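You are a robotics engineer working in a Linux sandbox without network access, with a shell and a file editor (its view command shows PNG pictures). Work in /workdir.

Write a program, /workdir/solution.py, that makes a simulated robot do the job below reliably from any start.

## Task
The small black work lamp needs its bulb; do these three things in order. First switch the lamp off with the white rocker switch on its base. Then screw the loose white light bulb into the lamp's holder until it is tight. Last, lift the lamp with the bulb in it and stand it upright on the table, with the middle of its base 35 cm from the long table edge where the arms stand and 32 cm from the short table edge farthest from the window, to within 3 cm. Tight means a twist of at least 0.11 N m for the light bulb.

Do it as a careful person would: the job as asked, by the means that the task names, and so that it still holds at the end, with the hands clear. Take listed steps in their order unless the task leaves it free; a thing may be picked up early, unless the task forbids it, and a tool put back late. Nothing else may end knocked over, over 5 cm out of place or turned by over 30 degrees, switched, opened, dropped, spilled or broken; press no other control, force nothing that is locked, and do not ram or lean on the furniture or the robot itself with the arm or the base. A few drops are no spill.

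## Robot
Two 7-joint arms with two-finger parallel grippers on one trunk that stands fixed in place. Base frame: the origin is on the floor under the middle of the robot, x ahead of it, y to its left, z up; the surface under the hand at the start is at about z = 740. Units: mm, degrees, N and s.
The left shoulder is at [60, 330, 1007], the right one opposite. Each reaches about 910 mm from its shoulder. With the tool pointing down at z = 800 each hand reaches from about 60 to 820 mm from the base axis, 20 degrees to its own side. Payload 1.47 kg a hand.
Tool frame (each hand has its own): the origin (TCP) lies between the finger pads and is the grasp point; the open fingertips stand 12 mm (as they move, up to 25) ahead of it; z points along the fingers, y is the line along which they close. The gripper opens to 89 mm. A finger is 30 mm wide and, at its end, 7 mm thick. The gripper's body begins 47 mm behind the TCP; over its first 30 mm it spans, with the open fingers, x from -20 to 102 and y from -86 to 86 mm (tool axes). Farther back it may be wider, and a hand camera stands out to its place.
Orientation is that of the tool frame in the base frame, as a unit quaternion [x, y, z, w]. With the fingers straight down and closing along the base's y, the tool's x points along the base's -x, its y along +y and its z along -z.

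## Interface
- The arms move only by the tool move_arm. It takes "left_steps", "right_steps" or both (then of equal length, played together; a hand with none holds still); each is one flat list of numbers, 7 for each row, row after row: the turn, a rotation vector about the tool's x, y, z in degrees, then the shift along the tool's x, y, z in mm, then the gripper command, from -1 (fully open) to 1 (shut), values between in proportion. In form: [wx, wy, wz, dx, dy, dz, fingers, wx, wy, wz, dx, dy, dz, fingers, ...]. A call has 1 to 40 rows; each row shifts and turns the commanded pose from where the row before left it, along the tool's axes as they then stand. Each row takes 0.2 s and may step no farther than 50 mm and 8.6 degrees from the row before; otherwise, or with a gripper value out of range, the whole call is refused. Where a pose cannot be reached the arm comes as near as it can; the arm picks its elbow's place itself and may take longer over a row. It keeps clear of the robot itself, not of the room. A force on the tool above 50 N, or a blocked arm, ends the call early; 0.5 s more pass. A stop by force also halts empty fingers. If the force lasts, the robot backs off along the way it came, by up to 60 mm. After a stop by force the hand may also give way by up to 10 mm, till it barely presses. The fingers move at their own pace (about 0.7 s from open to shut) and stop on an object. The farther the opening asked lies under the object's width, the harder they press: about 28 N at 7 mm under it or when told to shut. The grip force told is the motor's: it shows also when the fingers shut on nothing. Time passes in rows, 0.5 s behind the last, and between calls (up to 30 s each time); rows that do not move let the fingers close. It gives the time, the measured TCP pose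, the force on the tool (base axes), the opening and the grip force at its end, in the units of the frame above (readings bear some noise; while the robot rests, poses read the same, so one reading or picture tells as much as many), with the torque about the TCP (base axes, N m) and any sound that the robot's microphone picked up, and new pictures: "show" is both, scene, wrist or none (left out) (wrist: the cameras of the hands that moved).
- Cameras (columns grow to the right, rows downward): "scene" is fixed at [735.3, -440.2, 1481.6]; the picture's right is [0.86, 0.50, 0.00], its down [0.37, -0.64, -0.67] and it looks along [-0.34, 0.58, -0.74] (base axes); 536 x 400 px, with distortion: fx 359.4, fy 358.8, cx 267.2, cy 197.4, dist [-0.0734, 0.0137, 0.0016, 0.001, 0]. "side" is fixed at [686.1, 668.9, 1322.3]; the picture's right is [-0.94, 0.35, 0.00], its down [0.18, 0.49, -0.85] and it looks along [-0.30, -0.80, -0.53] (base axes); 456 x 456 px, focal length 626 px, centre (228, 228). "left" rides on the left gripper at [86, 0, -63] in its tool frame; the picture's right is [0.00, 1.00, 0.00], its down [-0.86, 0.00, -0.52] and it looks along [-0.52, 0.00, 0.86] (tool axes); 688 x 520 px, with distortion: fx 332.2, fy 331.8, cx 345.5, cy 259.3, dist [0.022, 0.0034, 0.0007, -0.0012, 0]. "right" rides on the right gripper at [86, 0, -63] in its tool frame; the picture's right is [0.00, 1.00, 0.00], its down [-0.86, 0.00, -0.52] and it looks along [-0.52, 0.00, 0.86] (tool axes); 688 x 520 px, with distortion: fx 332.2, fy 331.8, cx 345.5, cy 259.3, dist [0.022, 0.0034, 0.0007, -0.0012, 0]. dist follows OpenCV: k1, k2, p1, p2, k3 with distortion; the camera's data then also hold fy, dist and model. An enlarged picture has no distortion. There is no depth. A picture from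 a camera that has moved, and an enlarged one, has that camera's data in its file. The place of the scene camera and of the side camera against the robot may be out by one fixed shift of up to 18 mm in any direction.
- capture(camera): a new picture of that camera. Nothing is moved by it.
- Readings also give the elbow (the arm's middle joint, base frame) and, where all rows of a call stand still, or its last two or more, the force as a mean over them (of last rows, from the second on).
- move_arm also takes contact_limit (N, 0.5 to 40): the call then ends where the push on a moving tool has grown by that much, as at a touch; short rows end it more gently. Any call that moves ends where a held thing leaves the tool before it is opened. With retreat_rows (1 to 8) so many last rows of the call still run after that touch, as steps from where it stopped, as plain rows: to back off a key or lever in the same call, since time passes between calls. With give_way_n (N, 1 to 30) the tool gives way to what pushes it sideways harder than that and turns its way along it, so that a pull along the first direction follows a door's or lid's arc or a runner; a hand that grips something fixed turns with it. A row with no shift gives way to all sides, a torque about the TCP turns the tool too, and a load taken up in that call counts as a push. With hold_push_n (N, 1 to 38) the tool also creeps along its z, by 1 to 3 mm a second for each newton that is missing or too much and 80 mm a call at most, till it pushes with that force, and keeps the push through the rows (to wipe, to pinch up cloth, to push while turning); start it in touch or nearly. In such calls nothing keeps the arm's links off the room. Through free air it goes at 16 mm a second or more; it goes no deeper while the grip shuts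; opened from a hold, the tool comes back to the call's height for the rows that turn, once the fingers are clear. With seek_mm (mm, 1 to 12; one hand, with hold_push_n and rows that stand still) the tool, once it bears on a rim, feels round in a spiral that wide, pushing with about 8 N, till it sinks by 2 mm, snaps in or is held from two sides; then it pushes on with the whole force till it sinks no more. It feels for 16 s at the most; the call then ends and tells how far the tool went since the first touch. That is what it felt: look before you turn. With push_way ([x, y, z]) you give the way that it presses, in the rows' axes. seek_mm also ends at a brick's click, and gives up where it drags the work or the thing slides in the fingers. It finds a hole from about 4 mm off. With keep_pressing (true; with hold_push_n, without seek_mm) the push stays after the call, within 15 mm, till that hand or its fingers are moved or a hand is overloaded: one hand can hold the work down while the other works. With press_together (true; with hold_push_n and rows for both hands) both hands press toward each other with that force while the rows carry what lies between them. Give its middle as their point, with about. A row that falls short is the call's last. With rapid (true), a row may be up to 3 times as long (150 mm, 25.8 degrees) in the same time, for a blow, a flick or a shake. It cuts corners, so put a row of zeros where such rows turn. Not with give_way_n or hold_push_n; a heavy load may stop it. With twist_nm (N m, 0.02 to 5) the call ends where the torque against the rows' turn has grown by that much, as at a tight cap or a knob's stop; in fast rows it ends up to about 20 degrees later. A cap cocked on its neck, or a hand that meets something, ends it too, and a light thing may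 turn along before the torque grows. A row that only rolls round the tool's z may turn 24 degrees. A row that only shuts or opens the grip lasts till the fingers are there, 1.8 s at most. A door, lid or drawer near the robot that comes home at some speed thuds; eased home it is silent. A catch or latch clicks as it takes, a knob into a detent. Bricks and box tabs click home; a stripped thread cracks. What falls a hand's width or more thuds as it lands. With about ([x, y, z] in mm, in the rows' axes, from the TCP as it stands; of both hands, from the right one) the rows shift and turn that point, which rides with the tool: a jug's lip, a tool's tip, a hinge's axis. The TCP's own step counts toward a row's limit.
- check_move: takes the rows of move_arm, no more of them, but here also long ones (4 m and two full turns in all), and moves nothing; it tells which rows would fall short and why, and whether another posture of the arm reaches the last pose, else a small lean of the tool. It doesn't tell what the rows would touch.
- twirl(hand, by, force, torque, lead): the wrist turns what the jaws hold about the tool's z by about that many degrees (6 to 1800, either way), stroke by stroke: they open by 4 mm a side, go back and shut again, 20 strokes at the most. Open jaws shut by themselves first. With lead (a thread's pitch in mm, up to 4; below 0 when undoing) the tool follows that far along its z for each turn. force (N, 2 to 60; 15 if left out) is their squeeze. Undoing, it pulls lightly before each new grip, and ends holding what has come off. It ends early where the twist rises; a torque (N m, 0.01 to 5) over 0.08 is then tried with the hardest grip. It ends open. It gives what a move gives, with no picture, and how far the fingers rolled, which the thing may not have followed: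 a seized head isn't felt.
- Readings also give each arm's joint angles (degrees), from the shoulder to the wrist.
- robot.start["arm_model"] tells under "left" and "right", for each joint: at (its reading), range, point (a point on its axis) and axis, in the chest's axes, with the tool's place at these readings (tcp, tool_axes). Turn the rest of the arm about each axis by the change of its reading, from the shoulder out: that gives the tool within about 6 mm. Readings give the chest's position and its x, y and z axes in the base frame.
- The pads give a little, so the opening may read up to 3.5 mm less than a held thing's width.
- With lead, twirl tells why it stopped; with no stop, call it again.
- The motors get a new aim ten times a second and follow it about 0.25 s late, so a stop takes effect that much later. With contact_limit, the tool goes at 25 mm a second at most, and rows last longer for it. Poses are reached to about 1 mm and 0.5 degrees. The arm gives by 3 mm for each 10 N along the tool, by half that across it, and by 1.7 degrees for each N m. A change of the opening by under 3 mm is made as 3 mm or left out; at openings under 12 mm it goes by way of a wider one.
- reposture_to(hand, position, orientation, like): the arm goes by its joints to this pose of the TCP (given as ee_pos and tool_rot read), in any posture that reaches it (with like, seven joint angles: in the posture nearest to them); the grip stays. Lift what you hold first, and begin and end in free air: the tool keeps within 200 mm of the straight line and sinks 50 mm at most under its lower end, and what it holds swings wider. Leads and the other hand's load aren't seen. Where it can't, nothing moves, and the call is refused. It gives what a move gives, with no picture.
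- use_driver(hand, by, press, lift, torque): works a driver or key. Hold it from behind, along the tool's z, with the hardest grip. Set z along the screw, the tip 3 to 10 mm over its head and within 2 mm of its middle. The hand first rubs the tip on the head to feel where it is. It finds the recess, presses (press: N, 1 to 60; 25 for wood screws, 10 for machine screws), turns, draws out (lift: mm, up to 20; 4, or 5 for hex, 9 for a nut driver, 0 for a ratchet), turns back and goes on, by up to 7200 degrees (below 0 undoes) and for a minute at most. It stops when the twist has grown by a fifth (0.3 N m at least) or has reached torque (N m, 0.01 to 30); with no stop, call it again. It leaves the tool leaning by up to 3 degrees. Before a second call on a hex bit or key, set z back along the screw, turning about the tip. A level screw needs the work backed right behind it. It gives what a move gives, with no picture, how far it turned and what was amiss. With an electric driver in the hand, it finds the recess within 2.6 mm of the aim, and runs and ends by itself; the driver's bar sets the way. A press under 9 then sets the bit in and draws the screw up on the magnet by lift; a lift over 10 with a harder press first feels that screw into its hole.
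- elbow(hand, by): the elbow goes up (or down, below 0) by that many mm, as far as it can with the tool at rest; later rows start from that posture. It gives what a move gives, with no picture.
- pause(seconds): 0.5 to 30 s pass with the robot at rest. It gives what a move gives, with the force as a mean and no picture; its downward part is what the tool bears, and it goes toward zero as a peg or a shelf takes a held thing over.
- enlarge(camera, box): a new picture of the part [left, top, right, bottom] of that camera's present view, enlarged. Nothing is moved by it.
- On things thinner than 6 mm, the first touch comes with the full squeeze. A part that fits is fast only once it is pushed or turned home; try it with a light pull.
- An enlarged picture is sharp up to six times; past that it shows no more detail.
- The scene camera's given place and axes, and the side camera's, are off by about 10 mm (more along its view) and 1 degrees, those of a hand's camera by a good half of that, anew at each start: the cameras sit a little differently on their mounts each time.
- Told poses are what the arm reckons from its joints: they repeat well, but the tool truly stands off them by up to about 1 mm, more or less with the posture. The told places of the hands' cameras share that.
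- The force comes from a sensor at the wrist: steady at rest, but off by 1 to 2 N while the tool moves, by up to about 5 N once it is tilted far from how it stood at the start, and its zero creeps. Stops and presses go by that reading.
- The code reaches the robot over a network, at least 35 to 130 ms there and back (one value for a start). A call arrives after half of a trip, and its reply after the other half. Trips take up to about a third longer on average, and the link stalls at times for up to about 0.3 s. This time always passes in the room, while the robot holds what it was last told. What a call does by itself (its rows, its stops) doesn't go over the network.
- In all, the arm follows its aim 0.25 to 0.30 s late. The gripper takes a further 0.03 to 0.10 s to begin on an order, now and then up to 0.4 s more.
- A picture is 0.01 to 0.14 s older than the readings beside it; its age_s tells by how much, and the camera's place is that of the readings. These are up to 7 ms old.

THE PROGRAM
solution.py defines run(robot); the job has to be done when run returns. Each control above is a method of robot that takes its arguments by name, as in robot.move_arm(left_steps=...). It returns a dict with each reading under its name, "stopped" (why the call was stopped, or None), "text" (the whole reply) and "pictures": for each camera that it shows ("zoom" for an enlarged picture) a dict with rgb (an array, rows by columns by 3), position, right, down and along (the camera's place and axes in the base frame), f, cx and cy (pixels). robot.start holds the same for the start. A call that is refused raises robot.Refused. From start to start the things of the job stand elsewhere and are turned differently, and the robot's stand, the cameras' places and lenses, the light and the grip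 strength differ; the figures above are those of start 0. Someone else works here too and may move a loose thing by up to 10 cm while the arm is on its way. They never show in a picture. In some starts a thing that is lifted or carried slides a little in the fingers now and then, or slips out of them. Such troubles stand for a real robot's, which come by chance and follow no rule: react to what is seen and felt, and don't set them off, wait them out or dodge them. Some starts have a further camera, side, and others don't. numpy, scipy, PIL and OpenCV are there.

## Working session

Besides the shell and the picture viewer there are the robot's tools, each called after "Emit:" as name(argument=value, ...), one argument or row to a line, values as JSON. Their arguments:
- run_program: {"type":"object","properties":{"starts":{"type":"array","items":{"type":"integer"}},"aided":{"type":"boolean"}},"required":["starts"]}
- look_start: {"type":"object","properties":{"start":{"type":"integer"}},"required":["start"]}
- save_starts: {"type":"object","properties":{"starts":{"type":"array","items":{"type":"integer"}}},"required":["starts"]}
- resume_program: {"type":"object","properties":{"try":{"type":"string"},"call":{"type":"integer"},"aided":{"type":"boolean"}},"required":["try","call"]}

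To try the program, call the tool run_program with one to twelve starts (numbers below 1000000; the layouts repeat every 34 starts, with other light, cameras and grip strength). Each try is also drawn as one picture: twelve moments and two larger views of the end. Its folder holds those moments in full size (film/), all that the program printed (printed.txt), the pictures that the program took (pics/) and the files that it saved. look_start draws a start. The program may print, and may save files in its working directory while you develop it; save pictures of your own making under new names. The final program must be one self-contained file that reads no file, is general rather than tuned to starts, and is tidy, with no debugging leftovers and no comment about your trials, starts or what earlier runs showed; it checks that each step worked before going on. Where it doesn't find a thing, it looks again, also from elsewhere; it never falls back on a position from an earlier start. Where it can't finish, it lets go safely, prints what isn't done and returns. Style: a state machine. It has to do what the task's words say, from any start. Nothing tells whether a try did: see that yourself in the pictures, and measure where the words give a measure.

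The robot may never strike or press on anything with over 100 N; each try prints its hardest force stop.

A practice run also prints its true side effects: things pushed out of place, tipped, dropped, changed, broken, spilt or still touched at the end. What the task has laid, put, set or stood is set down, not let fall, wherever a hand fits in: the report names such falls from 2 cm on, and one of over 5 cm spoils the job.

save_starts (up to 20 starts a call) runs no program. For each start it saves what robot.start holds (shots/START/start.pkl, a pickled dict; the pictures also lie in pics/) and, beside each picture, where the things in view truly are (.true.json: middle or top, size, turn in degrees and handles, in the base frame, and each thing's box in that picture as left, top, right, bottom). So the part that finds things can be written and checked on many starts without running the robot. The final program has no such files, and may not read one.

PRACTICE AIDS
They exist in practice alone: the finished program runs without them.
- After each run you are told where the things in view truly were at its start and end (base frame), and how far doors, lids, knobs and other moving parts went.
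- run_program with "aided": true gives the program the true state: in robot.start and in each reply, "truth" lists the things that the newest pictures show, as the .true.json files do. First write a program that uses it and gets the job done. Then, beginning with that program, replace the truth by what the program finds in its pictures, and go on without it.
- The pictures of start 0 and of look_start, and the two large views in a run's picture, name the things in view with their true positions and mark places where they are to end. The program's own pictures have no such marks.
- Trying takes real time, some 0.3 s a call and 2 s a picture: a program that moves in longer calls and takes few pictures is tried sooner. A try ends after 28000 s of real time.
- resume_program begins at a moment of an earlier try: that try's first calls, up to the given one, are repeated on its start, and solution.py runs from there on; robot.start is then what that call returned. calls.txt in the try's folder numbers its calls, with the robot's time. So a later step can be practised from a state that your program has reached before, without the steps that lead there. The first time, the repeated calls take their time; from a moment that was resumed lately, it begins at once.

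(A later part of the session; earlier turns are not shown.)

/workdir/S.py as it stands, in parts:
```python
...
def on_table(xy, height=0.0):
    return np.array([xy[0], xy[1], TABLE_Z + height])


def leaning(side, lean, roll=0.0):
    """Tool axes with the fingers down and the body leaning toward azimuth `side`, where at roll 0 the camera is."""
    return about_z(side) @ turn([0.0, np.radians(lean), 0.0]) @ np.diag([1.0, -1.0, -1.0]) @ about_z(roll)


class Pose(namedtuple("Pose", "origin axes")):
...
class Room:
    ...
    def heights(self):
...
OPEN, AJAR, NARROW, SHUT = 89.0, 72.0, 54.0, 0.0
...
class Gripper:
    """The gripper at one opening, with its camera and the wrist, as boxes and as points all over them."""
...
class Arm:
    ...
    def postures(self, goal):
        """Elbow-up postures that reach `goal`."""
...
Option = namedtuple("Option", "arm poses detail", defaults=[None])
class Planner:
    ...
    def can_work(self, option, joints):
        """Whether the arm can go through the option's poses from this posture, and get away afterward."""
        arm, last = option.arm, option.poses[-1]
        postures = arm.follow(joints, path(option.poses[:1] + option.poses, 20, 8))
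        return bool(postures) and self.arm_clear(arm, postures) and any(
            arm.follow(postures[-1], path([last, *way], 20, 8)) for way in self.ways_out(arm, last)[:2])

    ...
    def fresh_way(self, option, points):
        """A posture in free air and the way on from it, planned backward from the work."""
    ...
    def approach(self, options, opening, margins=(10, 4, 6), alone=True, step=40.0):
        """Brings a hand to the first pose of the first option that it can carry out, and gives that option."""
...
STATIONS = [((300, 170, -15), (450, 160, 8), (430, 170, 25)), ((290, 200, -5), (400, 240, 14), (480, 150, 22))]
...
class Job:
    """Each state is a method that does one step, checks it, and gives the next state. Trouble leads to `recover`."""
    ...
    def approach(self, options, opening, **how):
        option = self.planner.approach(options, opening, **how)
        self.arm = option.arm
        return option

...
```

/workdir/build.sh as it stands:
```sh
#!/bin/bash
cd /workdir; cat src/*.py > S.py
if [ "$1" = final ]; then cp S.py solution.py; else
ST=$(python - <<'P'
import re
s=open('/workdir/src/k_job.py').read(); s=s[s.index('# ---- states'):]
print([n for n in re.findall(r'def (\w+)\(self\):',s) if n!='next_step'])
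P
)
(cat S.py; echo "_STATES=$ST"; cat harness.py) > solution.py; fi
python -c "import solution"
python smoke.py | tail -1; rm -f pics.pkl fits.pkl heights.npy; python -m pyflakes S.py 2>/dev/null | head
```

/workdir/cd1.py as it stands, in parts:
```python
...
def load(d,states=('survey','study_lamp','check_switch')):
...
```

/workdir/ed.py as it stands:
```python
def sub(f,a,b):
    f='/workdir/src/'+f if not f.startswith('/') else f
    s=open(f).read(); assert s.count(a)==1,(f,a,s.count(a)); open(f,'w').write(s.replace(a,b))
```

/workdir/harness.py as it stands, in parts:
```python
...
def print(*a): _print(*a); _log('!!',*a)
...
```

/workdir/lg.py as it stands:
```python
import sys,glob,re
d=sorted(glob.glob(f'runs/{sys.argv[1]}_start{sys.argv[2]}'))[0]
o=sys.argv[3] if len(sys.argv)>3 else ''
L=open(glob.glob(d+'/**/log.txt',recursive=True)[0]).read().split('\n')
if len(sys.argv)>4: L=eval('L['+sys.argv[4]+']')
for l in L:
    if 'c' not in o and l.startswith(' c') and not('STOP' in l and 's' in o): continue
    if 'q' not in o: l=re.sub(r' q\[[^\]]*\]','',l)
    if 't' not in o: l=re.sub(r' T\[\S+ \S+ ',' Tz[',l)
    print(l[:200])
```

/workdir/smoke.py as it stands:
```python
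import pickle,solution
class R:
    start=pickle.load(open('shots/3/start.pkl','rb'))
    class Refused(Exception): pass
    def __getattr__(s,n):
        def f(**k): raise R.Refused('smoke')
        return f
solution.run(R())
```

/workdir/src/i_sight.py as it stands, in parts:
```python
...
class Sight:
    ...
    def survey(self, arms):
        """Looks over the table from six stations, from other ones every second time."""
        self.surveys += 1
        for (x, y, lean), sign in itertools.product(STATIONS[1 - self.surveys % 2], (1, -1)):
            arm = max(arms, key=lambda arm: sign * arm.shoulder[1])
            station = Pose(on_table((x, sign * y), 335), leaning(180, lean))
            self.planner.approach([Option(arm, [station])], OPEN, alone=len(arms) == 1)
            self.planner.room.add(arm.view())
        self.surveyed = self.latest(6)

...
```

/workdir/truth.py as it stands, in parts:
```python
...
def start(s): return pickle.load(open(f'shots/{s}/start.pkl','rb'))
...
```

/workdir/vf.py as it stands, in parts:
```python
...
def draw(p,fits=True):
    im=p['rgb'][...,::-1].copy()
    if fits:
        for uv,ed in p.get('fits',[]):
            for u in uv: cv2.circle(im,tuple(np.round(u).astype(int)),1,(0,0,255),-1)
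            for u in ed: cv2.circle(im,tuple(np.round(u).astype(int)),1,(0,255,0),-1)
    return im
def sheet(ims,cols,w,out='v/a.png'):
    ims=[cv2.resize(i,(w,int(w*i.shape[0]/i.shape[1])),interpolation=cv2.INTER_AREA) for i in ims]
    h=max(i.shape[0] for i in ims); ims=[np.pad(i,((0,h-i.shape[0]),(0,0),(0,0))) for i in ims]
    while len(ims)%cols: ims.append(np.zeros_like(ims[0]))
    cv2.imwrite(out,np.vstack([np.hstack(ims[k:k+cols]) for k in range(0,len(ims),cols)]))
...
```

View /workdir/v/a.png

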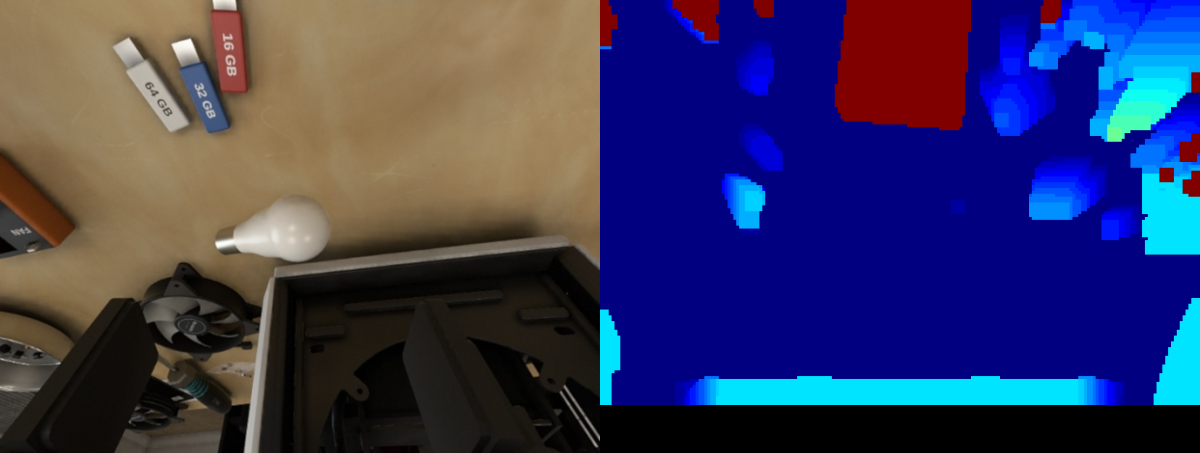

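```bash
cd /workdir && cat > sv.py <<'E'
import pickle,numpy as np,itertools
from S import *
class R: pass
r=R(); r.start=pickle.load(open('shots/5/start.pkl','rb'))
j=Job(r); pl=j.planner
h=np.load('runs/036_start2113/heights.npy'); pl.room.heights=lambda:h; pl.room.field=None
print(np.degrees(j.arms[0].limits).round())
pts=Gripper(OPEN).points
for st in STATIONS:
  for (x,y,lean),sign in itertools.product(st,(1,-1)):
    arm=j.arms[0 if sign>0 else 1]
    o=Option(arm,[Pose(on_table((x,sign*y),335),leaning(180,lean))])
    f=pl.fresh_way(o,pts)
    print(arm.side,x,y,lean,'fresh',f[0] is not None and np.degrees(f[0]).round(),[(np.degrees(q).round()[[0,2,6]].tolist(),pl.can_work(o,q)) for q in arm.postures(o.poses[0])])
E
python sv.py
```

```text
[[-175. -116. -175.   -3. -175.  -95. -175.]
 [ 175.  118.  175.  181.  175.  178.  175.]]
left 300 170 -15 fresh [  28.   -1.    1.  103.    7.   91. -151.] [([27.0, 0.0, -153.0], True), ([57.0, -22.0, -142.0], True), ([-14.0, 31.0, -168.0], True)]
right 300 170 -15 fresh [  28.   -1.    1.  103.    7.   91. -151.] [([28.0, -0.0, -152.0], True), ([68.0, -30.0, -137.0], True), ([-12.0, 29.0, -167.0], True)]
left 450 160 8 fresh [  25.  -17.    0.  123.   -4.   67. -154.] [([25.0, 0.0, -154.0], True), ([43.0, -15.0, -150.0], True), ([-11.0, 30.0, -163.0], True)]
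right 450 160 8 fresh [  25.  -17.   -0.  123.   -4.   67. -153.] [([25.0, -0.0, -154.0], True), ([61.0, -30.0, -145.0], True), ([-1.0, 22.0, -160.0], True)]
left 430 170 25 fresh [  24.  -28.    4.  138.  -13.   49. -146.] [([24.0, 4.0, -147.0], True), ([26.0, 3.0, -146.0], True), ([-12.0, 32.0, -168.0], True)]
right 430 170 25 fresh [  28.  -28.   -0.  138.  -15.   49. -144.] [([29.0, 0.0, -145.0], True), ([67.0, -29.0, -127.0], True), ([-4.0, 26.0, -163.0], True)]
left 290 200 -5 fresh [  26.   -8.    2.  111.    3.   81. -153.] [([26.0, 1.0, -153.0], True), ([47.0, -13.0, -143.0], True), ([-23.0, 31.0, -180.0], False)]
right 290 200 -5 fresh [  28.   -8.    1.  111.    2.   81. -152.] [([27.0, -0.0, -153.0], True), ([72.0, -29.0, -129.0], True), ([-17.0, 28.0, -176.0], False)]
left 400 240 14 fresh [  12.  -22.    4.  129.   -3.   60. -163.] [([13.0, 3.0, -164.0], True), ([15.0, 2.0, -163.0], True), ([-27.0, 31.0, 174.0], False)]
right 400 240 14 fresh [  18.  -22.   -1.  129.   -5.   60. -161.] [([18.0, -0.0, -161.0], True), ([60.0, -29.0, -140.0], True), ([-19.0, 26.0, 179.0], False)]
left 480 150 22 fresh [  27.  -27.    0.  135.  -12.   52. -146.] [([27.0, 0.0, -147.0], True), ([53.0, -21.0, -140.0], True), ([-9.0, 31.0, -160.0], True)]
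right 480 150 22 fresh [  27.  -27.    0.  135.  -13.   52. -146.] [([27.0, -0.0, -147.0], True), ([63.0, -30.0, -136.0], True), ([1.0, 23.0, -156.0], True)]
```

```bash
cd /workdir && python - <<'E'
from ed import sub
sub('i_sight.py','''            station = Pose(on_table((x, sign * y), 335), leaning(180, lean))
            self.planner.approach([Option(arm, [station])], OPEN, alone=len(arms) == 1)
''','''            options = [Option(arm, [Pose(on_table((x, sign * y), 335), leaning(side, lean))]) for side in (180, 195, 165)]
            self.planner.approach(options, OPEN, alone=len(arms) == 1)
''')
E
./build.sh; python - <<'E'
import random
random.seed(4242)
L=list(range(34)); random.shuffle(L)
S=[34*random.randrange(400,29000)+l for l in L+L[:14]]
for k in range(0,48,8): print(S[k:k+8],[s%34 for s in S[k:k+8]])
E
```

```text
Not done: switching the lamp off, screwing the bulb in, standing the lamp at its place.
[319171, 388467, 18095, 368943, 201038, 589315, 388184, 762406] [13, 17, 7, 9, 30, 27, 6, 24]
[409711, 690095, 453138, 463312, 371022, 836093, 355676, 889870] [11, 31, 20, 28, 14, 33, 2, 22]
[200501, 397277, 683554, 637232, 553817, 312143, 504526, 101335] [3, 21, 18, 4, 25, 23, 0, 15]
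[915500, 819711, 954922, 546390, 299501, 199694, 694639, 198595] [16, 5, 32, 10, 29, 12, 19, 1]
[327360, 548990, 323013, 107661, 126691, 823897, 434652, 934891] [8, 26, 13, 17, 7, 9, 30, 27]
[493176, 755504, 533233, 539509, 268552, 564530, 263242, 130185] [6, 24, 11, 31, 20, 28, 14, 33]
```

Emit:
run_program(
  starts=[319171,388467,18095,368943,201038,589315,388184,762406],
  aided=true,
)

```text
start 319171: the program ran to its end; ended at 678 s after 427 calls; force stops 0; side effects: none; picture: runs/037_start319171/film.png
truly, at the start (base frame, mm): lamp switch middle [726.0, -30.0, 758.0], turned to 10.0 degrees (shut -10.0, open 10.0); work lamp middle [702.0, -24.0, 790.0], turned 71.0 degrees; table corner top [630.0, -120.0, 740.0], turned -90.0 degrees; light bulb middle [600.0, -100.0, 792.0], turned -90.0 degrees; memory stick middle [627.0, -190.0, 744.0], turned -10.0 degrees; memory stick middle [627.0, -251.0, 744.0], turned 8.0 degrees; memory stick middle [635.0, -221.0, 744.0], turned -1.0 degrees; fan speed button middle [817.0, -114.0, 1073.0], slid to -0.0 (shut 0.0, open 2.0); reset button middle [822.0, -137.0, 1074.0], slid to -0.0 (shut 0.0, open 2.0); lamp plug middle [630.0, 184.0, 806.0], turned 0.0 degrees; power button middle [821.0, -83.0, 1073.0], slid to -0.0 (shut 0.0, open 2.0); tester switch middle [662.0, -405.0, 771.0], turned to -10.0 degrees (shut -10.0, open 10.0)
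truly, at the end (base frame, mm): lamp switch middle [603.0, -85.0, 758.0], turned to -10.0 degrees (shut -10.0, open 10.0); work lamp middle [628.0, -82.0, 790.0], turned -89.0 degrees; table corner top [630.0, -120.0, 740.0], turned -90.0 degrees; speed dial middle [664.0, -454.0, 777.0], turned to 0.0 degrees (shut 0.0, open 270.0); tester switch middle [662.0, -405.0, 771.0], turned to -10.0 degrees (shut -10.0, open 10.0); processor middle [600.0, -565.0, 746.0], turned -82.0 degrees; front spare board slot left latch middle [583.0, -660.0, 796.0], turned to 35.0 degrees (shut 0.0, open 35.0); chip tray middle [600.0, -565.0, 743.0], turned -82.0 degrees; fan tester middle [675.0, -452.0, 758.0], turned -90.0 degrees; rear spare board slot left latch middle [597.0, -665.0, 797.0], turned to 0.0 degrees (shut 0.0, open 35.0); block battery middle [675.0, -502.0, 753.0], turned -90.0 degrees; lamp plug middle [630.0, 184.0, 806.0], turned 0.0 degrees; memory stick middle [627.0, -251.0, 744.0], turned 8.0 degrees; memory module middle [597.0, -735.0, 804.0], turned -90.0 degrees; coin cell middle [675.0, -681.0, 790.0], turned -90.0 degrees; memory stick middle [635.0, -221.0, 744.0], turned -1.0 degrees
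truly, parts that move: lamp switch turns from -10 (shut) to 10 (open) degrees: 10 at the start, -10 to 10 on the way, -10 at the end; fan speed button slides from 0 (shut) to 2 (open) mm: -0 at the start, -0 to -0 on the way, -0 at the end; reset button slides from 0 (shut) to 2 (open) mm: -0 at the start, -0 to -0 on the way, -0 at the end; power button slides from 0 (shut) to 2 (open) mm: -0 at the start, -0 to -0 on the way, -0 at the end; tester switch turns from -10 (shut) to 10 (open) degrees: -10 at the start, -10 to -10 on the way, -10 at the end; bit case lid turns from 0 (shut) to 150 (open) degrees: -0 at the start, -0 to -0 on the way, -0 at the end; front radiator screw turns from 720 (shut) to 0 (open) degrees: 720 at the start, 720 to 720 on the way, 720 at the end; front radiator rotor turns from 0 (shut) to 360 (open) degrees: -0 at the start, -0 to -0 on the way, -0 at the end
The job is done.

start 388467: the program ran to its end; ended at 380 s after 230 calls; force stops 0; side effects: none; picture: runs/037_start388467/film.png
truly, at the start (base frame, mm): lamp switch middle [515.0, 112.0, 758.0], turned to 10.0 degrees (shut -10.0, open 10.0); work lamp middle [523.0, 89.0, 790.0], turned -166.0 degrees; table corner top [580.0, -70.0, 740.0], turned -90.0 degrees; light bulb middle [550.0, -50.0, 792.0], turned -90.0 degrees; lamp plug middle [580.0, 234.0, 806.0], turned 0.0 degrees; memory stick middle [577.0, -140.0, 744.0], turned -10.0 degrees; memory stick middle [585.0, -170.0, 744.0], turned -1.0 degrees; memory stick middle [577.0, -201.0, 744.0], turned 8.0 degrees; fan speed button middle [767.0, -63.0, 1073.0], slid to -0.0 (shut 0.0, open 2.0); reset button middle [772.0, -87.0, 1074.0], slid to -0.0 (shut 0.0, open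 2.0); power button middle [771.0, -33.0, 1073.0], slid to -0.0 (shut 0.0, open 2.0); lamp cord middle [535.0, 194.0, 746.0]; tester switch middle [612.0, -355.0, 771.0], turned to -10.0 degrees (shut -10.0, open 10.0); speed dial middle [614.0, -404.0, 777.0], turned to 0.0 degrees (shut 0.0, open 270.0); fan tester middle [625.0, -402.0, 758.0], turned -90.0 degrees; bit case lid middle [698.0, 236.0, 759.0], turned to -0.0 degrees (shut 0.0, open 150.0)
truly, at the end (base frame, mm): lamp switch middle [563.0, -15.0, 758.0], turned to -10.0 degrees (shut -10.0, open 10.0); work lamp middle [581.0, -32.0, 790.0], turned -140.0 degrees; table corner top [580.0, -70.0, 740.0], turned -90.0 degrees; speed dial middle [614.0, -404.0, 777.0], turned to 0.0 degrees (shut 0.0, open 270.0); rear spare board slot left latch middle [547.0, -615.0, 797.0], turned to 0.0 degrees (shut 0.0, open 35.0); processor middle [550.0, -515.0, 746.0], turned -82.0 degrees; tester switch middle [612.0, -355.0, 771.0], turned to -10.0 degrees (shut -10.0, open 10.0); chip tray middle [550.0, -515.0, 743.0], turned -82.0 degrees; block battery middle [625.0, -451.0, 753.0], turned -90.0 degrees; fan tester middle [625.0, -402.0, 758.0], turned -90.0 degrees; lamp plug middle [580.0, 234.0, 806.0], turned 0.0 degrees; coin cell clip middle [613.0, -631.0, 793.0], turned to 0.0 degrees (shut 0.0, open 35.0); memory module middle [547.0, -685.0, 804.0], turned -90.0 degrees; coin cell middle [625.0, -631.0, 790.0], turned -90.0 degrees; socket plate middle [600.0, -685.0, 792.0], turned to -0.0 degrees (shut 0.0, open 110.0); spare mainboard middle [605.0, -685.0, 803.0], turned -90.0 degrees
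truly, parts that move: lamp switch turns from -10 (shut) to 10 (open) degrees: 10 at the start, -10 to 10 on the way, -10 at the end; fan speed button slides from 0 (shut) to 2 (open) mm: -0 at the start, -0 to -0 on the way, -0 at the end; reset button slides from 0 (shut) to 2 (open) mm: -0 at the start, -0 to -0 on the way, -0 at the end; power button slides from 0 (shut) to 2 (open) mm: -0 at the start, -0 to -0 on the way, -0 at the end; tester switch turns from -10 (shut) to 10 (open) degrees: -10 at the start, -10 to -10 on the way, -10 at the end; speed dial turns from 0 (shut) to 270 (open) degrees: 0 at the start, 0 to 0 on the way, 0 at the end; bit case lid turns from 0 (shut) to 150 (open) degrees: -0 at the start, -0 to -0 on the way, -0 at the end; front radiator rotor turns from 0 (shut) to 360 (open) degrees: -0 at the start, -0 to -0 on the way, -0 at the end
The job is done.

start 18095: the program ran to its end; ended at 560 s after 393 calls; force stops 0; side effects: none; picture: runs/037_start18095/film.png
truly, at the start (base frame, mm): lamp switch middle [575.0, 86.0, 758.0], turned to 10.0 degrees (shut -10.0, open 10.0); work lamp middle [599.0, 91.0, 790.0], turned -83.0 degrees; table corner top [530.0, -70.0, 740.0], turned -90.0 degrees; lamp plug middle [530.0, 234.0, 806.0], turned 0.0 degrees; lamp cord middle [498.0, 170.0, 746.0]; light bulb middle [500.0, -50.0, 792.0], turned -90.0 degrees; reset button middle [722.0, -87.0, 1074.0], slid to -0.0 (shut 0.0, open 2.0); fan speed button middle [717.0, -63.0, 1073.0], slid to -0.0 (shut 0.0, open 2.0); power button middle [721.0, -33.0, 1073.0], slid to -0.0 (shut 0.0, open 2.0); bit case lid middle [648.0, 236.0, 759.0], turned to -0.0 degrees (shut 0.0, open 150.0); memory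 stick middle [527.0, -140.0, 744.0], turned -10.0 degrees; bit case middle [648.0, 236.0, 748.0], turned -50.0 degrees; memory stick middle [527.0, -201.0, 744.0], turned 8.0 degrees; memory stick middle [535.0, -170.0, 744.0], turned -1.0 degrees; tester switch middle [562.0, -355.0, 771.0], turned to -10.0 degrees (shut -10.0, open 10.0); cable tie middle [715.0, 211.0, 742.0], turned -90.0 degrees
truly, at the end (base frame, mm): lamp switch middle [504.0, -36.0, 758.0], turned to -10.0 degrees (shut -10.0, open 10.0); work lamp middle [529.0, -35.0, 790.0], turned -92.0 degrees; table corner top [530.0, -70.0, 740.0], turned -90.0 degrees; speed dial middle [564.0, -404.0, 777.0], turned to 0.0 degrees (shut 0.0, open 270.0); tester switch middle [562.0, -355.0, 771.0], turned to -10.0 degrees (shut -10.0, open 10.0); front spare board slot left latch middle [483.0, -610.0, 796.0], turned to 35.0 degrees (shut 0.0, open 35.0); rear spare board slot left latch middle [497.0, -615.0, 797.0], turned to 0.0 degrees (shut 0.0, open 35.0); processor middle [500.0, -515.0, 746.0], turned -82.0 degrees; block battery middle [575.0, -451.0, 753.0], turned -90.0 degrees; chip tray middle [500.0, -515.0, 743.0], turned -82.0 degrees; fan tester middle [575.0, -402.0, 758.0], turned -90.0 degrees; lamp plug middle [530.0, 234.0, 806.0], turned 0.0 degrees; coin cell clip middle [563.0, -631.0, 793.0], turned to 0.0 degrees (shut 0.0, open 35.0); coin cell middle [575.0, -631.0, 790.0], turned -90.0 degrees; memory module middle [497.0, -685.0, 804.0], turned -90.0 degrees; socket plate middle [550.0, -685.0, 792.0], turned to -0.0 degrees (shut 0.0, open 110.0)
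truly, parts that move: lamp switch turns from -10 (shut) to 10 (open) degrees: 10 at the start, -10 to 10 on the way, -10 at the end; reset button slides from 0 (shut) to 2 (open) mm: -0 at the start, -0 to -0 on the way, -0 at the end; fan speed button slides from 0 (shut) to 2 (open) mm: -0 at the start, -0 to -0 on the way, -0 at the end; power button slides from 0 (shut) to 2 (open) mm: -0 at the start, -0 to -0 on the way, -0 at the end; bit case lid turns from 0 (shut) to 150 (open) degrees: -0 at the start, -0 to -0 on the way, -0 at the end; tester switch turns from -10 (shut) to 10 (open) degrees: -10 at the start, -10 to -10 on the way, -10 at the end; speed dial turns from 0 (shut) to 270 (open) degrees: 0 at the start, 0 to 0 on the way, 0 at the end; front computer slot left latch turns from 0 (shut) to 35 (open) degrees: 0 at the start, 0 to 0 on the way, 0 at the end
The job is done.

start 368943: the program ran to its end; ended at 514 s after 354 calls; force stops 0; side effects: none; picture: runs/037_start368943/film.png
truly, at the start (base frame, mm): lamp switch middle [645.0, 1.0, 758.0], turned to 10.0 degrees (shut -10.0, open 10.0); work lamp middle [643.0, 26.0, 790.0], turned 0.0 degrees; table corner top [580.0, -70.0, 740.0], turned -90.0 degrees; lamp plug middle [580.0, 234.0, 806.0], turned 0.0 degrees; light bulb middle [550.0, -50.0, 792.0], turned -90.0 degrees; lamp cord middle [554.0, 105.0, 746.0]; reset button middle [772.0, -87.0, 1074.0], slid to -0.0 (shut 0.0, open 2.0); fan speed button middle [767.0, -64.0, 1073.0], slid to -0.0 (shut 0.0, open 2.0); memory stick middle [577.0, -140.0, 744.0], turned -10.0 degrees; memory stick middle [577.0, -201.0, 744.0], turned 8.0 degrees; memory stick middle [585.0, -171.0, 744.0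], turned -1.0 degrees; power button middle [771.0, -33.0, 1073.0], slid to -0.0 (shut 0.0, open 2.0); tester switch middle [612.0, -355.0, 771.0], turned to -10.0 degrees (shut -10.0, open 10.0); bit case lid middle [699.0, 236.0, 759.0], turned to -0.0 degrees (shut 0.0, open 150.0); bit case middle [698.0, 236.0, 748.0], turned -50.0 degrees; speed dial middle [614.0, -404.0, 777.0], turned to 0.0 degrees (shut 0.0, open 270.0)
truly, at the end (base frame, mm): lamp switch middle [554.0, -39.0, 758.0], turned to -10.0 degrees (shut -10.0, open 10.0); work lamp middle [579.0, -36.0, 790.0], turned -89.0 degrees; table corner top [580.0, -70.0, 740.0], turned -90.0 degrees; front spare board slot left latch middle [533.0, -610.0, 796.0], turned to 35.0 degrees (shut 0.0, open 35.0); speed dial middle [614.0, -404.0, 777.0], turned to 0.0 degrees (shut 0.0, open 270.0); rear spare board slot left latch middle [547.0, -615.0, 797.0], turned to 0.0 degrees (shut 0.0, open 35.0); processor middle [550.0, -515.0, 746.0], turned -82.0 degrees; tester switch middle [612.0, -355.0, 771.0], turned to -10.0 degrees (shut -10.0, open 10.0); chip tray middle [550.0, -515.0, 743.0], turned -82.0 degrees; block battery middle [625.0, -452.0, 753.0], turned -90.0 degrees; fan tester middle [625.0, -402.0, 758.0], turned -90.0 degrees; lamp plug middle [580.0, 234.0, 806.0], turned 0.0 degrees; coin cell clip middle [613.0, -631.0, 793.0], turned to 0.0 degrees (shut 0.0, open 35.0); memory module middle [547.0, -685.0, 804.0], turned -90.0 degrees; coin cell middle [625.0, -631.0, 790.0], turned -90.0 degrees; socket plate middle [600.0, -685.0, 792.0], turned to -0.0 degrees (shut 0.0, open 110.0)
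truly, parts that move: lamp switch turns from -10 (shut) to 10 (open) degrees: 10 at the start, -10 to 10 on the way, -10 at the end; reset button slides from 0 (shut) to 2 (open) mm: -0 at the start, -0 to -0 on the way, -0 at the end; fan speed button slides from 0 (shut) to 2 (open) mm: -0 at the start, -0 to -0 on the way, -0 at the end; power button slides from 0 (shut) to 2 (open) mm: -0 at the start, -0 to -0 on the way, -0 at the end; tester switch turns from -10 (shut) to 10 (open) degrees: -10 at the start, -10 to -10 on the way, -10 at the end; bit case lid turns from 0 (shut) to 150 (open) degrees: -0 at the start, -0 to -0 on the way, -0 at the end; speed dial turns from 0 (shut) to 270 (open) degrees: 0 at the start, 0 to 0 on the way, 0 at the end; front radiator rotor turns from 0 (shut) to 360 (open) degrees: -0 at the start, -0 to -0 on the way, -0 at the end
The job is done.

start 201038: the program ran to its end; ended at 456 s after 274 calls; force stops 0; side effects: none; picture: runs/037_start201038/film.png
truly, at the start (base frame, mm): lamp switch middle [563.0, 160.0, 758.0], turned to 10.0 degrees (shut -10.0, open 10.0); work lamp middle [569.0, 136.0, 790.0], turned -170.0 degrees; table corner top [580.0, -70.0, 740.0], turned -90.0 degrees; light bulb middle [550.0, -50.0, 792.0], turned -90.0 degrees; memory stick middle [577.0, -140.0, 744.0], turned -10.0 degrees; memory stick middle [585.0, -171.0, 744.0], turned -1.0 degrees; memory stick middle [577.0, -201.0, 744.0], turned 8.0 degrees; fan speed button middle [767.0, -64.0, 1073.0], slid to -0.0 (shut 0.0, open 2.0); reset button middle [772.0, -87.0, 1074.0], slid to -0.0 (shut 0.0, open 2.0); power button middle [771.0, -33.0, 1073.0], slid to -0.0 (shut 0.0, open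 2.0); lamp plug middle [580.0, 234.0, 806.0], turned 0.0 degrees; tester switch middle [612.0, -355.0, 771.0], turned to -10.0 degrees (shut -10.0, open 10.0); lamp cord middle [554.0, 193.0, 747.0]; speed dial middle [614.0, -404.0, 777.0], turned to 0.0 degrees (shut 0.0, open 270.0); fan tester middle [625.0, -402.0, 758.0], turned -90.0 degrees
truly, at the end (base frame, mm): lamp switch middle [561.0, -19.0, 758.0], turned to -10.0 degrees (shut -10.0, open 10.0); work lamp middle [580.0, -36.0, 790.0], turned -136.0 degrees; table corner top [580.0, -70.0, 740.0], turned -90.0 degrees; speed dial middle [614.0, -404.0, 777.0], turned to 0.0 degrees (shut 0.0, open 270.0); rear spare board slot left latch middle [547.0, -615.0, 797.0], turned to 0.0 degrees (shut 0.0, open 35.0); processor middle [550.0, -515.0, 746.0], turned -82.0 degrees; tester switch middle [612.0, -355.0, 771.0], turned to -10.0 degrees (shut -10.0, open 10.0); chip tray middle [550.0, -515.0, 743.0], turned -82.0 degrees; block battery middle [625.0, -452.0, 753.0], turned -90.0 degrees; fan tester middle [625.0, -402.0, 758.0], turned -90.0 degrees; lamp plug middle [580.0, 234.0, 806.0], turned 0.0 degrees; coin cell clip middle [613.0, -631.0, 793.0], turned to 0.0 degrees (shut 0.0, open 35.0); memory module middle [547.0, -685.0, 804.0], turned -90.0 degrees; coin cell middle [625.0, -631.0, 790.0], turned -90.0 degrees; socket plate middle [600.0, -685.0, 792.0], turned to -0.0 degrees (shut 0.0, open 110.0); spare mainboard middle [605.0, -685.0, 803.0], turned -90.0 degrees
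truly, parts that move: lamp switch turns from -10 (shut) to 10 (open) degrees: 10 at the start, -10 to 10 on the way, -10 at the end; fan speed button slides from 0 (shut) to 2 (open) mm: -0 at the start, -0 to -0 on the way, -0 at the end; reset button slides from 0 (shut) to 2 (open) mm: -0 at the start, -0 to -0 on the way, -0 at the end; power button slides from 0 (shut) to 2 (open) mm: -0 at the start, -0 to -0 on the way, -0 at the end; tester switch turns from -10 (shut) to 10 (open) degrees: -10 at the start, -10 to -10 on the way, -10 at the end; speed dial turns from 0 (shut) to 270 (open) degrees: 0 at the start, 0 to 0 on the way, 0 at the end; bit case lid turns from 0 (shut) to 150 (open) degrees: -0 at the start, -0 to -0 on the way, -0 at the end; rear spare board slot left latch turns from 0 (shut) to 35 (open) degrees: 0 at the start, 0 to 0 on the way, 0 at the end
The job is done.

start 589315: the program ran to its end; ended at 453 s after 295 calls; force stops 0; side effects: none; picture: runs/037_start589315/film.png
truly, at the start (base frame, mm): lamp switch middle [539.0, 155.0, 758.0], turned to 10.0 degrees (shut -10.0, open 10.0); work lamp middle [544.0, 131.0, 790.0], turned -173.0 degrees; table corner top [530.0, -70.0, 740.0], turned -90.0 degrees; light bulb middle [500.0, -50.0, 792.0], turned -90.0 degrees; lamp plug middle [530.0, 234.0, 806.0], turned 0.0 degrees; fan speed button middle [717.0, -63.0, 1073.0], slid to -0.0 (shut 0.0, open 2.0); reset button middle [722.0, -87.0, 1074.0], slid to -0.0 (shut 0.0, open 2.0); power button middle [721.0, -33.0, 1073.0], slid to -0.0 (shut 0.0, open 2.0); memory stick middle [527.0, -140.0, 744.0], turned -10.0 degrees; memory stick middle [535.0, -170.0, 744.0], turned -1.0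 degrees; memory stick middle [527.0, -201.0, 744.0], turned 8.0 degrees; lamp cord middle [520.0, 182.0, 746.0]; bit case lid middle [648.0, 236.0, 759.0], turned to -0.0 degrees (shut 0.0, open 150.0); bit case middle [648.0, 236.0, 748.0], turned -50.0 degrees; tester switch middle [562.0, -355.0, 771.0], turned to -10.0 degrees (shut -10.0, open 10.0); front radiator rotor middle [834.0, -140.0, 941.0], turned to -0.0 degrees (shut 0.0, open 360.0)
truly, at the end (base frame, mm): lamp switch middle [511.0, -18.0, 758.0], turned to -10.0 degrees (shut -10.0, open 10.0); work lamp middle [530.0, -35.0, 790.0], turned -137.0 degrees; table corner top [530.0, -70.0, 740.0], turned -90.0 degrees; speed dial middle [564.0, -404.0, 777.0], turned to 0.0 degrees (shut 0.0, open 270.0); tester switch middle [562.0, -355.0, 771.0], turned to -10.0 degrees (shut -10.0, open 10.0); processor middle [500.0, -515.0, 746.0], turned -82.0 degrees; block battery middle [575.0, -451.0, 753.0], turned -90.0 degrees; chip tray middle [500.0, -515.0, 743.0], turned -82.0 degrees; fan tester middle [575.0, -402.0, 758.0], turned -90.0 degrees; lamp plug middle [530.0, 234.0, 806.0], turned 0.0 degrees; coin cell clip middle [563.0, -631.0, 793.0], turned to 0.0 degrees (shut 0.0, open 35.0); coin cell middle [575.0, -631.0, 790.0], turned -90.0 degrees; memory module middle [497.0, -685.0, 804.0], turned -90.0 degrees; socket plate middle [550.0, -685.0, 792.0], turned to -0.0 degrees (shut 0.0, open 110.0); spare mainboard middle [555.0, -685.0, 803.0], turned -90.0 degrees; lever catch middle [529.0, -723.0, 795.0], slid to 0.0 (shut 0.0, open 8.0)
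truly, parts that move: lamp switch turns from -10 (shut) to 10 (open) degrees: 10 at the start, -10 to 10 on the way, -10 at the end; fan speed button slides from 0 (shut) to 2 (open) mm: -0 at the start, -0 to -0 on the way, -0 at the end; reset button slides from 0 (shut) to 2 (open) mm: -0 at the start, -0 to -0 on the way, -0 at the end; power button slides from 0 (shut) to 2 (open) mm: -0 at the start, -0 to -0 on the way, -0 at the end; bit case lid turns from 0 (shut) to 150 (open) degrees: -0 at the start, -0 to -0 on the way, -0 at the end; tester switch turns from -10 (shut) to 10 (open) degrees: -10 at the start, -10 to -10 on the way, -10 at the end; front radiator rotor turns from 0 (shut) to 360 (open) degrees: -0 at the start, -0 to -0 on the way, -0 at the end; speed dial turns from 0 (shut) to 270 (open) degrees: 0 at the start, 0 to 0 on the way, 0 at the end
The job is done.

start 388184: the program ran to its end; ended at 425 s after 236 calls; force stops 0; side effects: none; picture: runs/037_start388184/film.png
truly, at the start (base frame, mm): lamp switch middle [533.0, 62.0, 758.0], turned to 10.0 degrees (shut -10.0, open 10.0); work lamp middle [549.0, 81.0, 790.0], turned -46.0 degrees; table corner top [580.0, -70.0, 740.0], turned -90.0 degrees; lamp plug middle [580.0, 234.0, 806.0], turned 0.0 degrees; light bulb middle [550.0, -50.0, 792.0], turned -90.0 degrees; lamp cord middle [502.0, 176.0, 749.0]; memory stick middle [577.0, -201.0, 744.0], turned 8.0 degrees; memory stick middle [577.0, -140.0, 744.0], turned -10.0 degrees; memory stick middle [585.0, -171.0, 744.0], turned -1.0 degrees; reset button middle [772.0, -87.0, 1074.0], slid to -0.0 (shut 0.0, open 2.0); fan speed button middle [767.0, -64.0, 1073.0], slid to -0.0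 (shut 0.0, open 2.0); bit case lid middle [699.0, 236.0, 759.0], turned to -0.0 degrees (shut 0.0, open 150.0); tester switch middle [612.0, -355.0, 771.0], turned to -10.0 degrees (shut -10.0, open 10.0); power button middle [771.0, -33.0, 1073.0], slid to -0.0 (shut 0.0, open 2.0); bit case middle [698.0, 236.0, 748.0], turned -50.0 degrees; speed dial middle [614.0, -404.0, 777.0], turned to 0.0 degrees (shut 0.0, open 270.0)
truly, at the end (base frame, mm): lamp switch middle [554.0, -38.0, 758.0], turned to -10.0 degrees (shut -10.0, open 10.0); work lamp middle [579.0, -35.0, 790.0], turned -89.0 degrees; table corner top [580.0, -70.0, 740.0], turned -90.0 degrees; speed dial middle [614.0, -404.0, 777.0], turned to 0.0 degrees (shut 0.0, open 270.0); front spare board slot left latch middle [533.0, -610.0, 796.0], turned to 35.0 degrees (shut 0.0, open 35.0); rear spare board slot left latch middle [547.0, -615.0, 797.0], turned to 0.0 degrees (shut 0.0, open 35.0); processor middle [550.0, -515.0, 746.0], turned -82.0 degrees; tester switch middle [612.0, -355.0, 771.0], turned to -10.0 degrees (shut -10.0, open 10.0); chip tray middle [550.0, -515.0, 743.0], turned -82.0 degrees; block battery middle [625.0, -452.0, 753.0], turned -90.0 degrees; fan tester middle [625.0, -402.0, 758.0], turned -90.0 degrees; lamp plug middle [580.0, 234.0, 806.0], turned 0.0 degrees; coin cell clip middle [613.0, -631.0, 793.0], turned to 0.0 degrees (shut 0.0, open 35.0); memory module middle [547.0, -685.0, 804.0], turned -90.0 degrees; coin cell middle [625.0, -631.0, 790.0], turned -90.0 degrees; socket plate middle [600.0, -685.0, 792.0], turned to -0.0 degrees (shut 0.0, open 110.0)
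truly, parts that move: lamp switch turns from -10 (shut) to 10 (open) degrees: 10 at the start, -10 to 10 on the way, -10 at the end; reset button slides from 0 (shut) to 2 (open) mm: -0 at the start, -0 to -0 on the way, -0 at the end; fan speed button slides from 0 (shut) to 2 (open) mm: -0 at the start, -0 to -0 on the way, -0 at the end; bit case lid turns from 0 (shut) to 150 (open) degrees: -0 at the start, -0 to -0 on the way, -0 at the end; tester switch turns from -10 (shut) to 10 (open) degrees: -10 at the start, -10 to -10 on the way, -10 at the end; power button slides from 0 (shut) to 2 (open) mm: -0 at the start, -0 to -0 on the way, -0 at the end; speed dial turns from 0 (shut) to 270 (open) degrees: 0 at the start, 0 to 0 on the way, 0 at the end; front spare board slot left latch turns from 0 (shut) to 35 (open) degrees: 35 at the start, 35 to 35 on the way, 35 at the end
insert_bulb: the cap did not go into the holder
The job is done.

start 762406: the program ran to its end; ended at 322 s after 174 calls; force stops 0; side effects: none; picture: runs/037_start762406/film.png
truly, at the start (base frame, mm): lamp switch middle [550.0, 104.0, 758.0], turned to 10.0 degrees (shut -10.0, open 10.0); work lamp middle [574.0, 97.0, 790.0], turned -111.0 degrees; table corner top [630.0, -70.0, 740.0], turned -90.0 degrees; lamp plug middle [630.0, 234.0, 806.0], turned 0.0 degrees; lamp cord middle [566.0, 216.0, 747.0]; light bulb middle [600.0, -50.0, 792.0], turned -90.0 degrees; bit case lid middle [749.0, 236.0, 759.0], turned to -0.0 degrees (shut 0.0, open 150.0); fan speed button middle [817.0, -64.0, 1073.0], slid to -0.0 (shut 0.0, open 2.0); bit case middle [748.0, 236.0, 748.0], turned -50.0 degrees; reset button middle [822.0, -87.0,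 1074.0], slid to -0.0 (shut 0.0, open 2.0); power button middle [821.0, -33.0, 1073.0], slid to -0.0 (shut 0.0, open 2.0)
truly, at the end (base frame, mm): lamp switch middle [607.0, -28.0, 758.0], turned to -10.0 degrees (shut -10.0, open 10.0); work lamp middle [631.0, -36.0, 790.0], turned -113.0 degrees; table corner top [630.0, -70.0, 740.0], turned -90.0 degrees; front spare board slot left latch middle [583.0, -610.0, 796.0], turned to 35.0 degrees (shut 0.0, open 35.0); rear spare board slot left latch middle [597.0, -615.0, 797.0], turned to 0.0 degrees (shut 0.0, open 35.0); speed dial middle [664.0, -404.0, 777.0], turned to 0.0 degrees (shut 0.0, open 270.0); processor middle [600.0, -515.0, 746.0], turned -82.0 degrees; chip tray middle [600.0, -515.0, 743.0], turned -82.0 degrees; tester switch middle [662.0, -355.0, 771.0], turned to -10.0 degrees (shut -10.0, open 10.0); lamp plug middle [630.0, 234.0, 806.0], turned 0.0 degrees; block battery middle [675.0, -452.0, 753.0], turned -90.0 degrees; fan tester middle [675.0, -402.0, 758.0], turned -90.0 degrees; memory module middle [597.0, -685.0, 804.0], turned -90.0 degrees; coin cell clip middle [663.0, -631.0, 793.0], turned to 0.0 degrees (shut 0.0, open 35.0); coin cell middle [675.0, -631.0, 790.0], turned -90.0 degrees; socket plate middle [650.0, -685.0, 792.0], turned to -0.0 degrees (shut 0.0, open 110.0)
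truly, parts that move: lamp switch turns from -10 (shut) to 10 (open) degrees: 10 at the start, -10 to 10 on the way, -10 at the end; bit case lid turns from 0 (shut) to 150 (open) degrees: -0 at the start, -0 to -0 on the way, -0 at the end; fan speed button slides from 0 (shut) to 2 (open) mm: -0 at the start, -0 to -0 on the way, -0 at the end; reset button slides from 0 (shut) to 2 (open) mm: -0 at the start, -0 to -0 on the way, -0 at the end; power button slides from 0 (shut) to 2 (open) mm: -0 at the start, -0 to -0 on the way, -0 at the end; tester switch turns from -10 (shut) to 10 (open) degrees: -10 at the start, -10 to -10 on the way, -10 at the end; front radiator screw turns from 720 (shut) to 0 (open) degrees: 720 at the start, 720 to 720 on the way, 720 at the end; speed dial turns from 0 (shut) to 270 (open) degrees: 0 at the start, 0 to 0 on the way, 0 at the end
The job is done.
```

```bash
cd /workdir; python dg.py 037 | cut -c1-150; python lg.py 037 388184 cs 2>/dev/null | grep -B16 -A3 -m1 "cap did not" | cut -c1-150
```

```text
037 18095(L7) str18/709 rel714.0 H153.7 walk9/0.0 tilt1 unw -28 car4 rock -1.09 0.30 0.21 0.24 like .93 .26 .99 .75 low finB0.22 lifL0.71 F10
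037 201038(L30) str12/706 rel712.0 H154.0 walk1/0.0 tilt1 unw 57 car5 rock -0.75 0.33 0.32 0.25 like .83 .33 .96 .74 low finB0.21 griB0.74 F10
      !! home right
      !! awkward left [107 4 -77 152 -146 39 -13]
037 319171(L13) str18/713 rel712.0 H153.7 walk6/-5.0 tilt1 unw -183 car9 rock -1.09 0.25 0.28 0.46 0.27 like .83 .22 .95 .81 low finB0.42 carL0.72 F9
037 368943(L9) str18/711 rel712.0 H153.9 walk3/-4.0 tilt0 unw -113 car4 rock -0.45 0.30 0.36 0.27 like .84 .19 .98 .71 low finB0.34 griB0.68 F11
037 388184(L6) str7/727 rel714.0 H153.9 walk6/-15.0 tilt1 unw -67 -66 car4 rock 0.42 0.34 0.73 0.37 0.25 like .87 .34 .98 .79 low finB0.2 insB0.56 F10
      !! insert_bulb: the cap did not go into the holder
037 388467(L17) str8/705 rel713.0 H153.8 walk4/1.0 tilt1 unw 54 car4 rock -1.11 0.34 0.24 0.21 like .89 .35 .97 .77 low finB0.2 insB0.62 F11
037 589315(L27) str12/709 rel715.0 H153.6 walk6/-1.0 tilt1 unw 62 car5 rock -0.82 0.35 0.30 0.30 like .89 .28 .97 .80 low finB0.21 lifL0.62 F13
037 762406(L24) str6/715 rel714.0 H154.3 walk0/0.0 tilt0 unw -2 car4 rock -1.46 0.32 0.29 0.29 like .86 .41 .96 .79 low finB0.22 lifL0.7 F8
  TRUTH light bulb [550.0, 83.0, 901.0] yaw -92.0 tilt 1
  fit BULB [549.8 80.8 925.8] ax[0.1 -0.4] sup0.87/115 pic 23
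  fit BULB [549.8 81.0 925.7] ax[0.1 -0.3] sup0.88/113 pic 23
  fit LAMP [549.9 80.1 739.3] ax[-0.2 0.1] sup0.81/178 pic 23
 c63 move_ r n1 conta=12.00 t116 [549.4 81.4 925.9] F[-0.2 0.0 -0.9] Tz[-0.010] w53.2 
  TRUTH light bulb [550.0, 82.0, 901.0] yaw -92.0 tilt 0
  fit BULB [549.6 80.3 926.0] ax[-0.3 0.1] sup0.87/116 pic 24
  fit BULB [549.6 80.3 926.0] ax[-0.3 -0.0] sup0.86/115 pic 24
  fit LAMP [550.2 80.3 739.2] ax[-0.2 0.2] sup0.75/178 pic 24
 c65 move_ r n1 conta=12.00 t118 [549.6 81.4 924.6] F[-0.4 0.0 -0.6] Tz[-0.020] w53.2 
  TRUTH light bulb [550.0, 82.0, 899.0] yaw -92.0 tilt 0
  fit BULB [549.0 80.0 924.2] ax[-0.2 -0.1] sup0.91/113 pic 25
  fit BULB [548.9 79.7 924.2] ax[-0.4 -0.3] sup0.90/113 pic 25
  fit LAMP [549.6 80.0 739.1] ax[-0.2 0.1] sup0.79/178 pic 25
 c67 move_ r n17 conta=6.00 t122 [549.9 82.2 913.3] F[0.1 0.2 -0.4] Tz[0.000] w53.2 STOP stopped in row 10 (right hand): the force on the tool changed
  TRUTH light bulb [550.0, 82.0, 888.0] yaw -92.0 tilt 1
!! insert_bulb: the cap did not go into the holder
== recover cpu35 mem333
 c68 move_ r n1 t122 [550.2 82.3 913.8] F[-0.2 0.1 -0.6] Tz[-0.010] w53.2 
 c69 move_ r n8 t125 [380.5 -59.6 1050.7] F[-0.6 -0.2 -0.6] Tz[-0.030] w53.2 
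```

```bash
cd /workdir && cat src/e_rocker.py; python lg.py 037 388184 s 2>/dev/null | awk '/== study_lamp/{f=1} /== pick_bulb/{exit} f' | grep "rocker\|TRUTH sw\|fit LAMP\|click\|==" | cut -c1-110; grep -c "click" runs/03[0-7]*/log.txt | awk -F: '{print $2}' | sort | uniq -c; for f in runs/03[0-7]*/log.txt; do grep -c "== press_switch" $f; done | sort | uniq -c; python - <<'E'
import vf,cv2
P=vf.load('037',388184)
idx=[i for i,p in enumerate(P) if p['state']=='study_lamp' and p['cam']=='zoom'][:4]
vf.sheet([vf.draw(P[i],False) for i in idx],4,330)
E
```

```text
ROCKER_PIVOT = np.array([24.7, 2.1, 17.4])
ROCKER_HALF = np.array([9.65, 6.6])
ROCKER_TOP = 4.4
ROCKER_ON, ROCKER_OFF = 1.5, -18.5


def on_rocker(xy, tilt):
    """Points of the rocker's face, whose outer end is raised by `tilt` degrees, in the frame of the lamp's base."""
    return ROCKER_PIVOT + np.c_[xy, np.full(len(xy), ROCKER_TOP)] @ turn([0.0, -np.radians(tilt), 0.0]).T


def in_picture(fit, points, yaws):
    """Pixels of points on the lamp's base, turned by each of `yaws`, and whether the holder leaves them in sight."""
    turned = np.array([points @ about_z(yaw).T for yaw in yaws])
    return fit.view.project(fit.pose.place(turned)), ~LAMP.hides(turned, fit.pose.local(fit.view.eye))


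ROCKER_PATCH = on_rocker(np.array([(a, b) for a in (-7, -2.5, 2.5, 7) for b in (-4.5, 0, 4.5)]), 0)


def rocker_yaw(fits):
    """The lamp's turn at which a white patch lies where its rocker is, and how much of that patch was seen."""
    yaws = np.arange(0.0, 360.0, 3.0)
    score = np.zeros(len(yaws))
    for fit in fits:
        uv, seen = in_picture(fit, ROCKER_PATCH, yaws)
        white = ramp(fit.view.blueness, 0.1, 0.2) * ramp(fit.view.light, -0.3, -0.1)
        score += np.mean(seen * (2 * fit.view.pixels(white, uv) - 1), axis=1)
    score = ndimage.gaussian_filter1d(score, 1.5, mode="wrap")
    return yaws[score.argmax()], score.max()


def rocker_match(fit, yaws, tilts):
    """How well the outline of the rocker's face fits one picture, for each tilt and each turn of the lamp."""
    view = fit.view
    uv, seen = in_picture(fit, ROCKER_PATCH, [np.mean(yaws)])
    if seen.mean() < 0.3:
        return np.zeros((len(tilts), len(yaws)))
    light, blueness = (np.median(view.pixels(image, uv[seen])) for image in (view.light, view.blueness))
    face = ramp(view.light - light, -0.2, -0.06) * ramp(view.blueness - blueness, -0.16, -0.06)
    corners = np.array([(1, 1), (-1, 1), (-1, -1), (1, -1), (1, 1)]) * ROCKER_HALF
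    rim = np.concatenate([np.linspace(a, b, 12)[1:-1] for a, b in zip(corners, corners[1:])])
    outward = np.repeat([(0, 1), (-1, 0), (0, -1), (1, 0)], 10, axis=0)
    slack = np.array(list(itertools.product((-0.6, 0, 0.6), repeat=2)))[:, None, None] * fit.scale
    table = []
    for tilt in tilts:
        score = 0.0
        for margin in (0.4, 1.0):
            inner, _ = in_picture(fit, on_rocker(rim - margin * outward, tilt), yaws)
            outer, seen = in_picture(fit, on_rocker(rim + margin * outward, tilt), yaws)
            score = score + np.mean(seen * (view.pixels(face, inner + slack) - view.pixels(face, outer + slack)), -1) / 2
        table.append(score.max(0))
    return np.array(table)


def read_rocker(fits):
    """The lamp's turn, and by how much "off" fits better than "on"; None if too little of the rocker was seen."""
    yaw, amount = rocker_yaw(fits)
    if amount < 0.6:
        return None
    yaws = yaw + np.arange(-12, 12.1, 1.0)
    on, off = sum(rocker_match(fit, yaws, (ROCKER_ON, ROCKER_OFF)) for fit in fits)
    return yaws[np.maximum(on, off).argmax()], off.max() - on.max()


CORD_EXIT = -68.0


def unwinding_turns(views, foot, yaw, toward):
    """Turns of the lamp that may make its cord leave toward azimuth `toward`, not wound round the base; likeliest first."""
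    def likelihood(degrees):
        out = heading(yaw + CORD_EXIT + np.linspace(0, degrees, 24))
        spots = np.arange(43.0, 110.0, 1.5)[:, None, None] * out + 3 * UP
        found, seen = 0.0, 0.0
        for view in views:
            free = ~LAMP.hides(spots - 2 * out, view.eye - foot)
            cord = view.sample(view.dark, foot + spots) * view.sample(view.ground.astype(np.float32), foot + spots + 10 * out)
            found, seen = found + free[0] * (cord * free).max(0), seen + free[0]
        return np.sum(found / np.maximum(seen, 1)) / max(np.count_nonzero(seen), 1) - abs(degrees) / 500

    short = wrap(toward - yaw - CORD_EXIT)
    best, other = sorted((short, short - 360 * np.sign(short)), key=likelihood, reverse=True)
    return [best, other] if abs(other) < 250 else [best]
== study_lamp cpu5 mem294
  fit LAMP [558.6 79.1 727.1] ax[-0.6 0.2] sup0.87/204 pic 7
  fit LAMP [550.0 79.2 739.8] ax[-0.5 -0.4] sup0.92/203 pic 9
  fit LAMP [545.1 80.5 749.4] ax[-0.3 -0.0] sup0.90/203 pic 11
  fit LAMP [549.4 80.4 740.3] ax[-0.1 -0.1] sup0.92/203 pic 13
  rocker [225.00 0.42]
== find_bulb cpu20 mem327
== press_switch cpu22 mem332
  fit LAMP [549.6 80.6 739.9] ax[-0.2 -0.2] sup0.84/136 pic 16
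  TRUTH switch 9.8
  TRUTH switch 8.9
  TRUTH switch -10.0
== check_switch cpu26 mem332
  fit LAMP [548.2 80.1 740.0] ax[-0.0 0.0] sup0.95/203 pic 18
  rocker [227.00 0.34]
     60 1
     60 1
```

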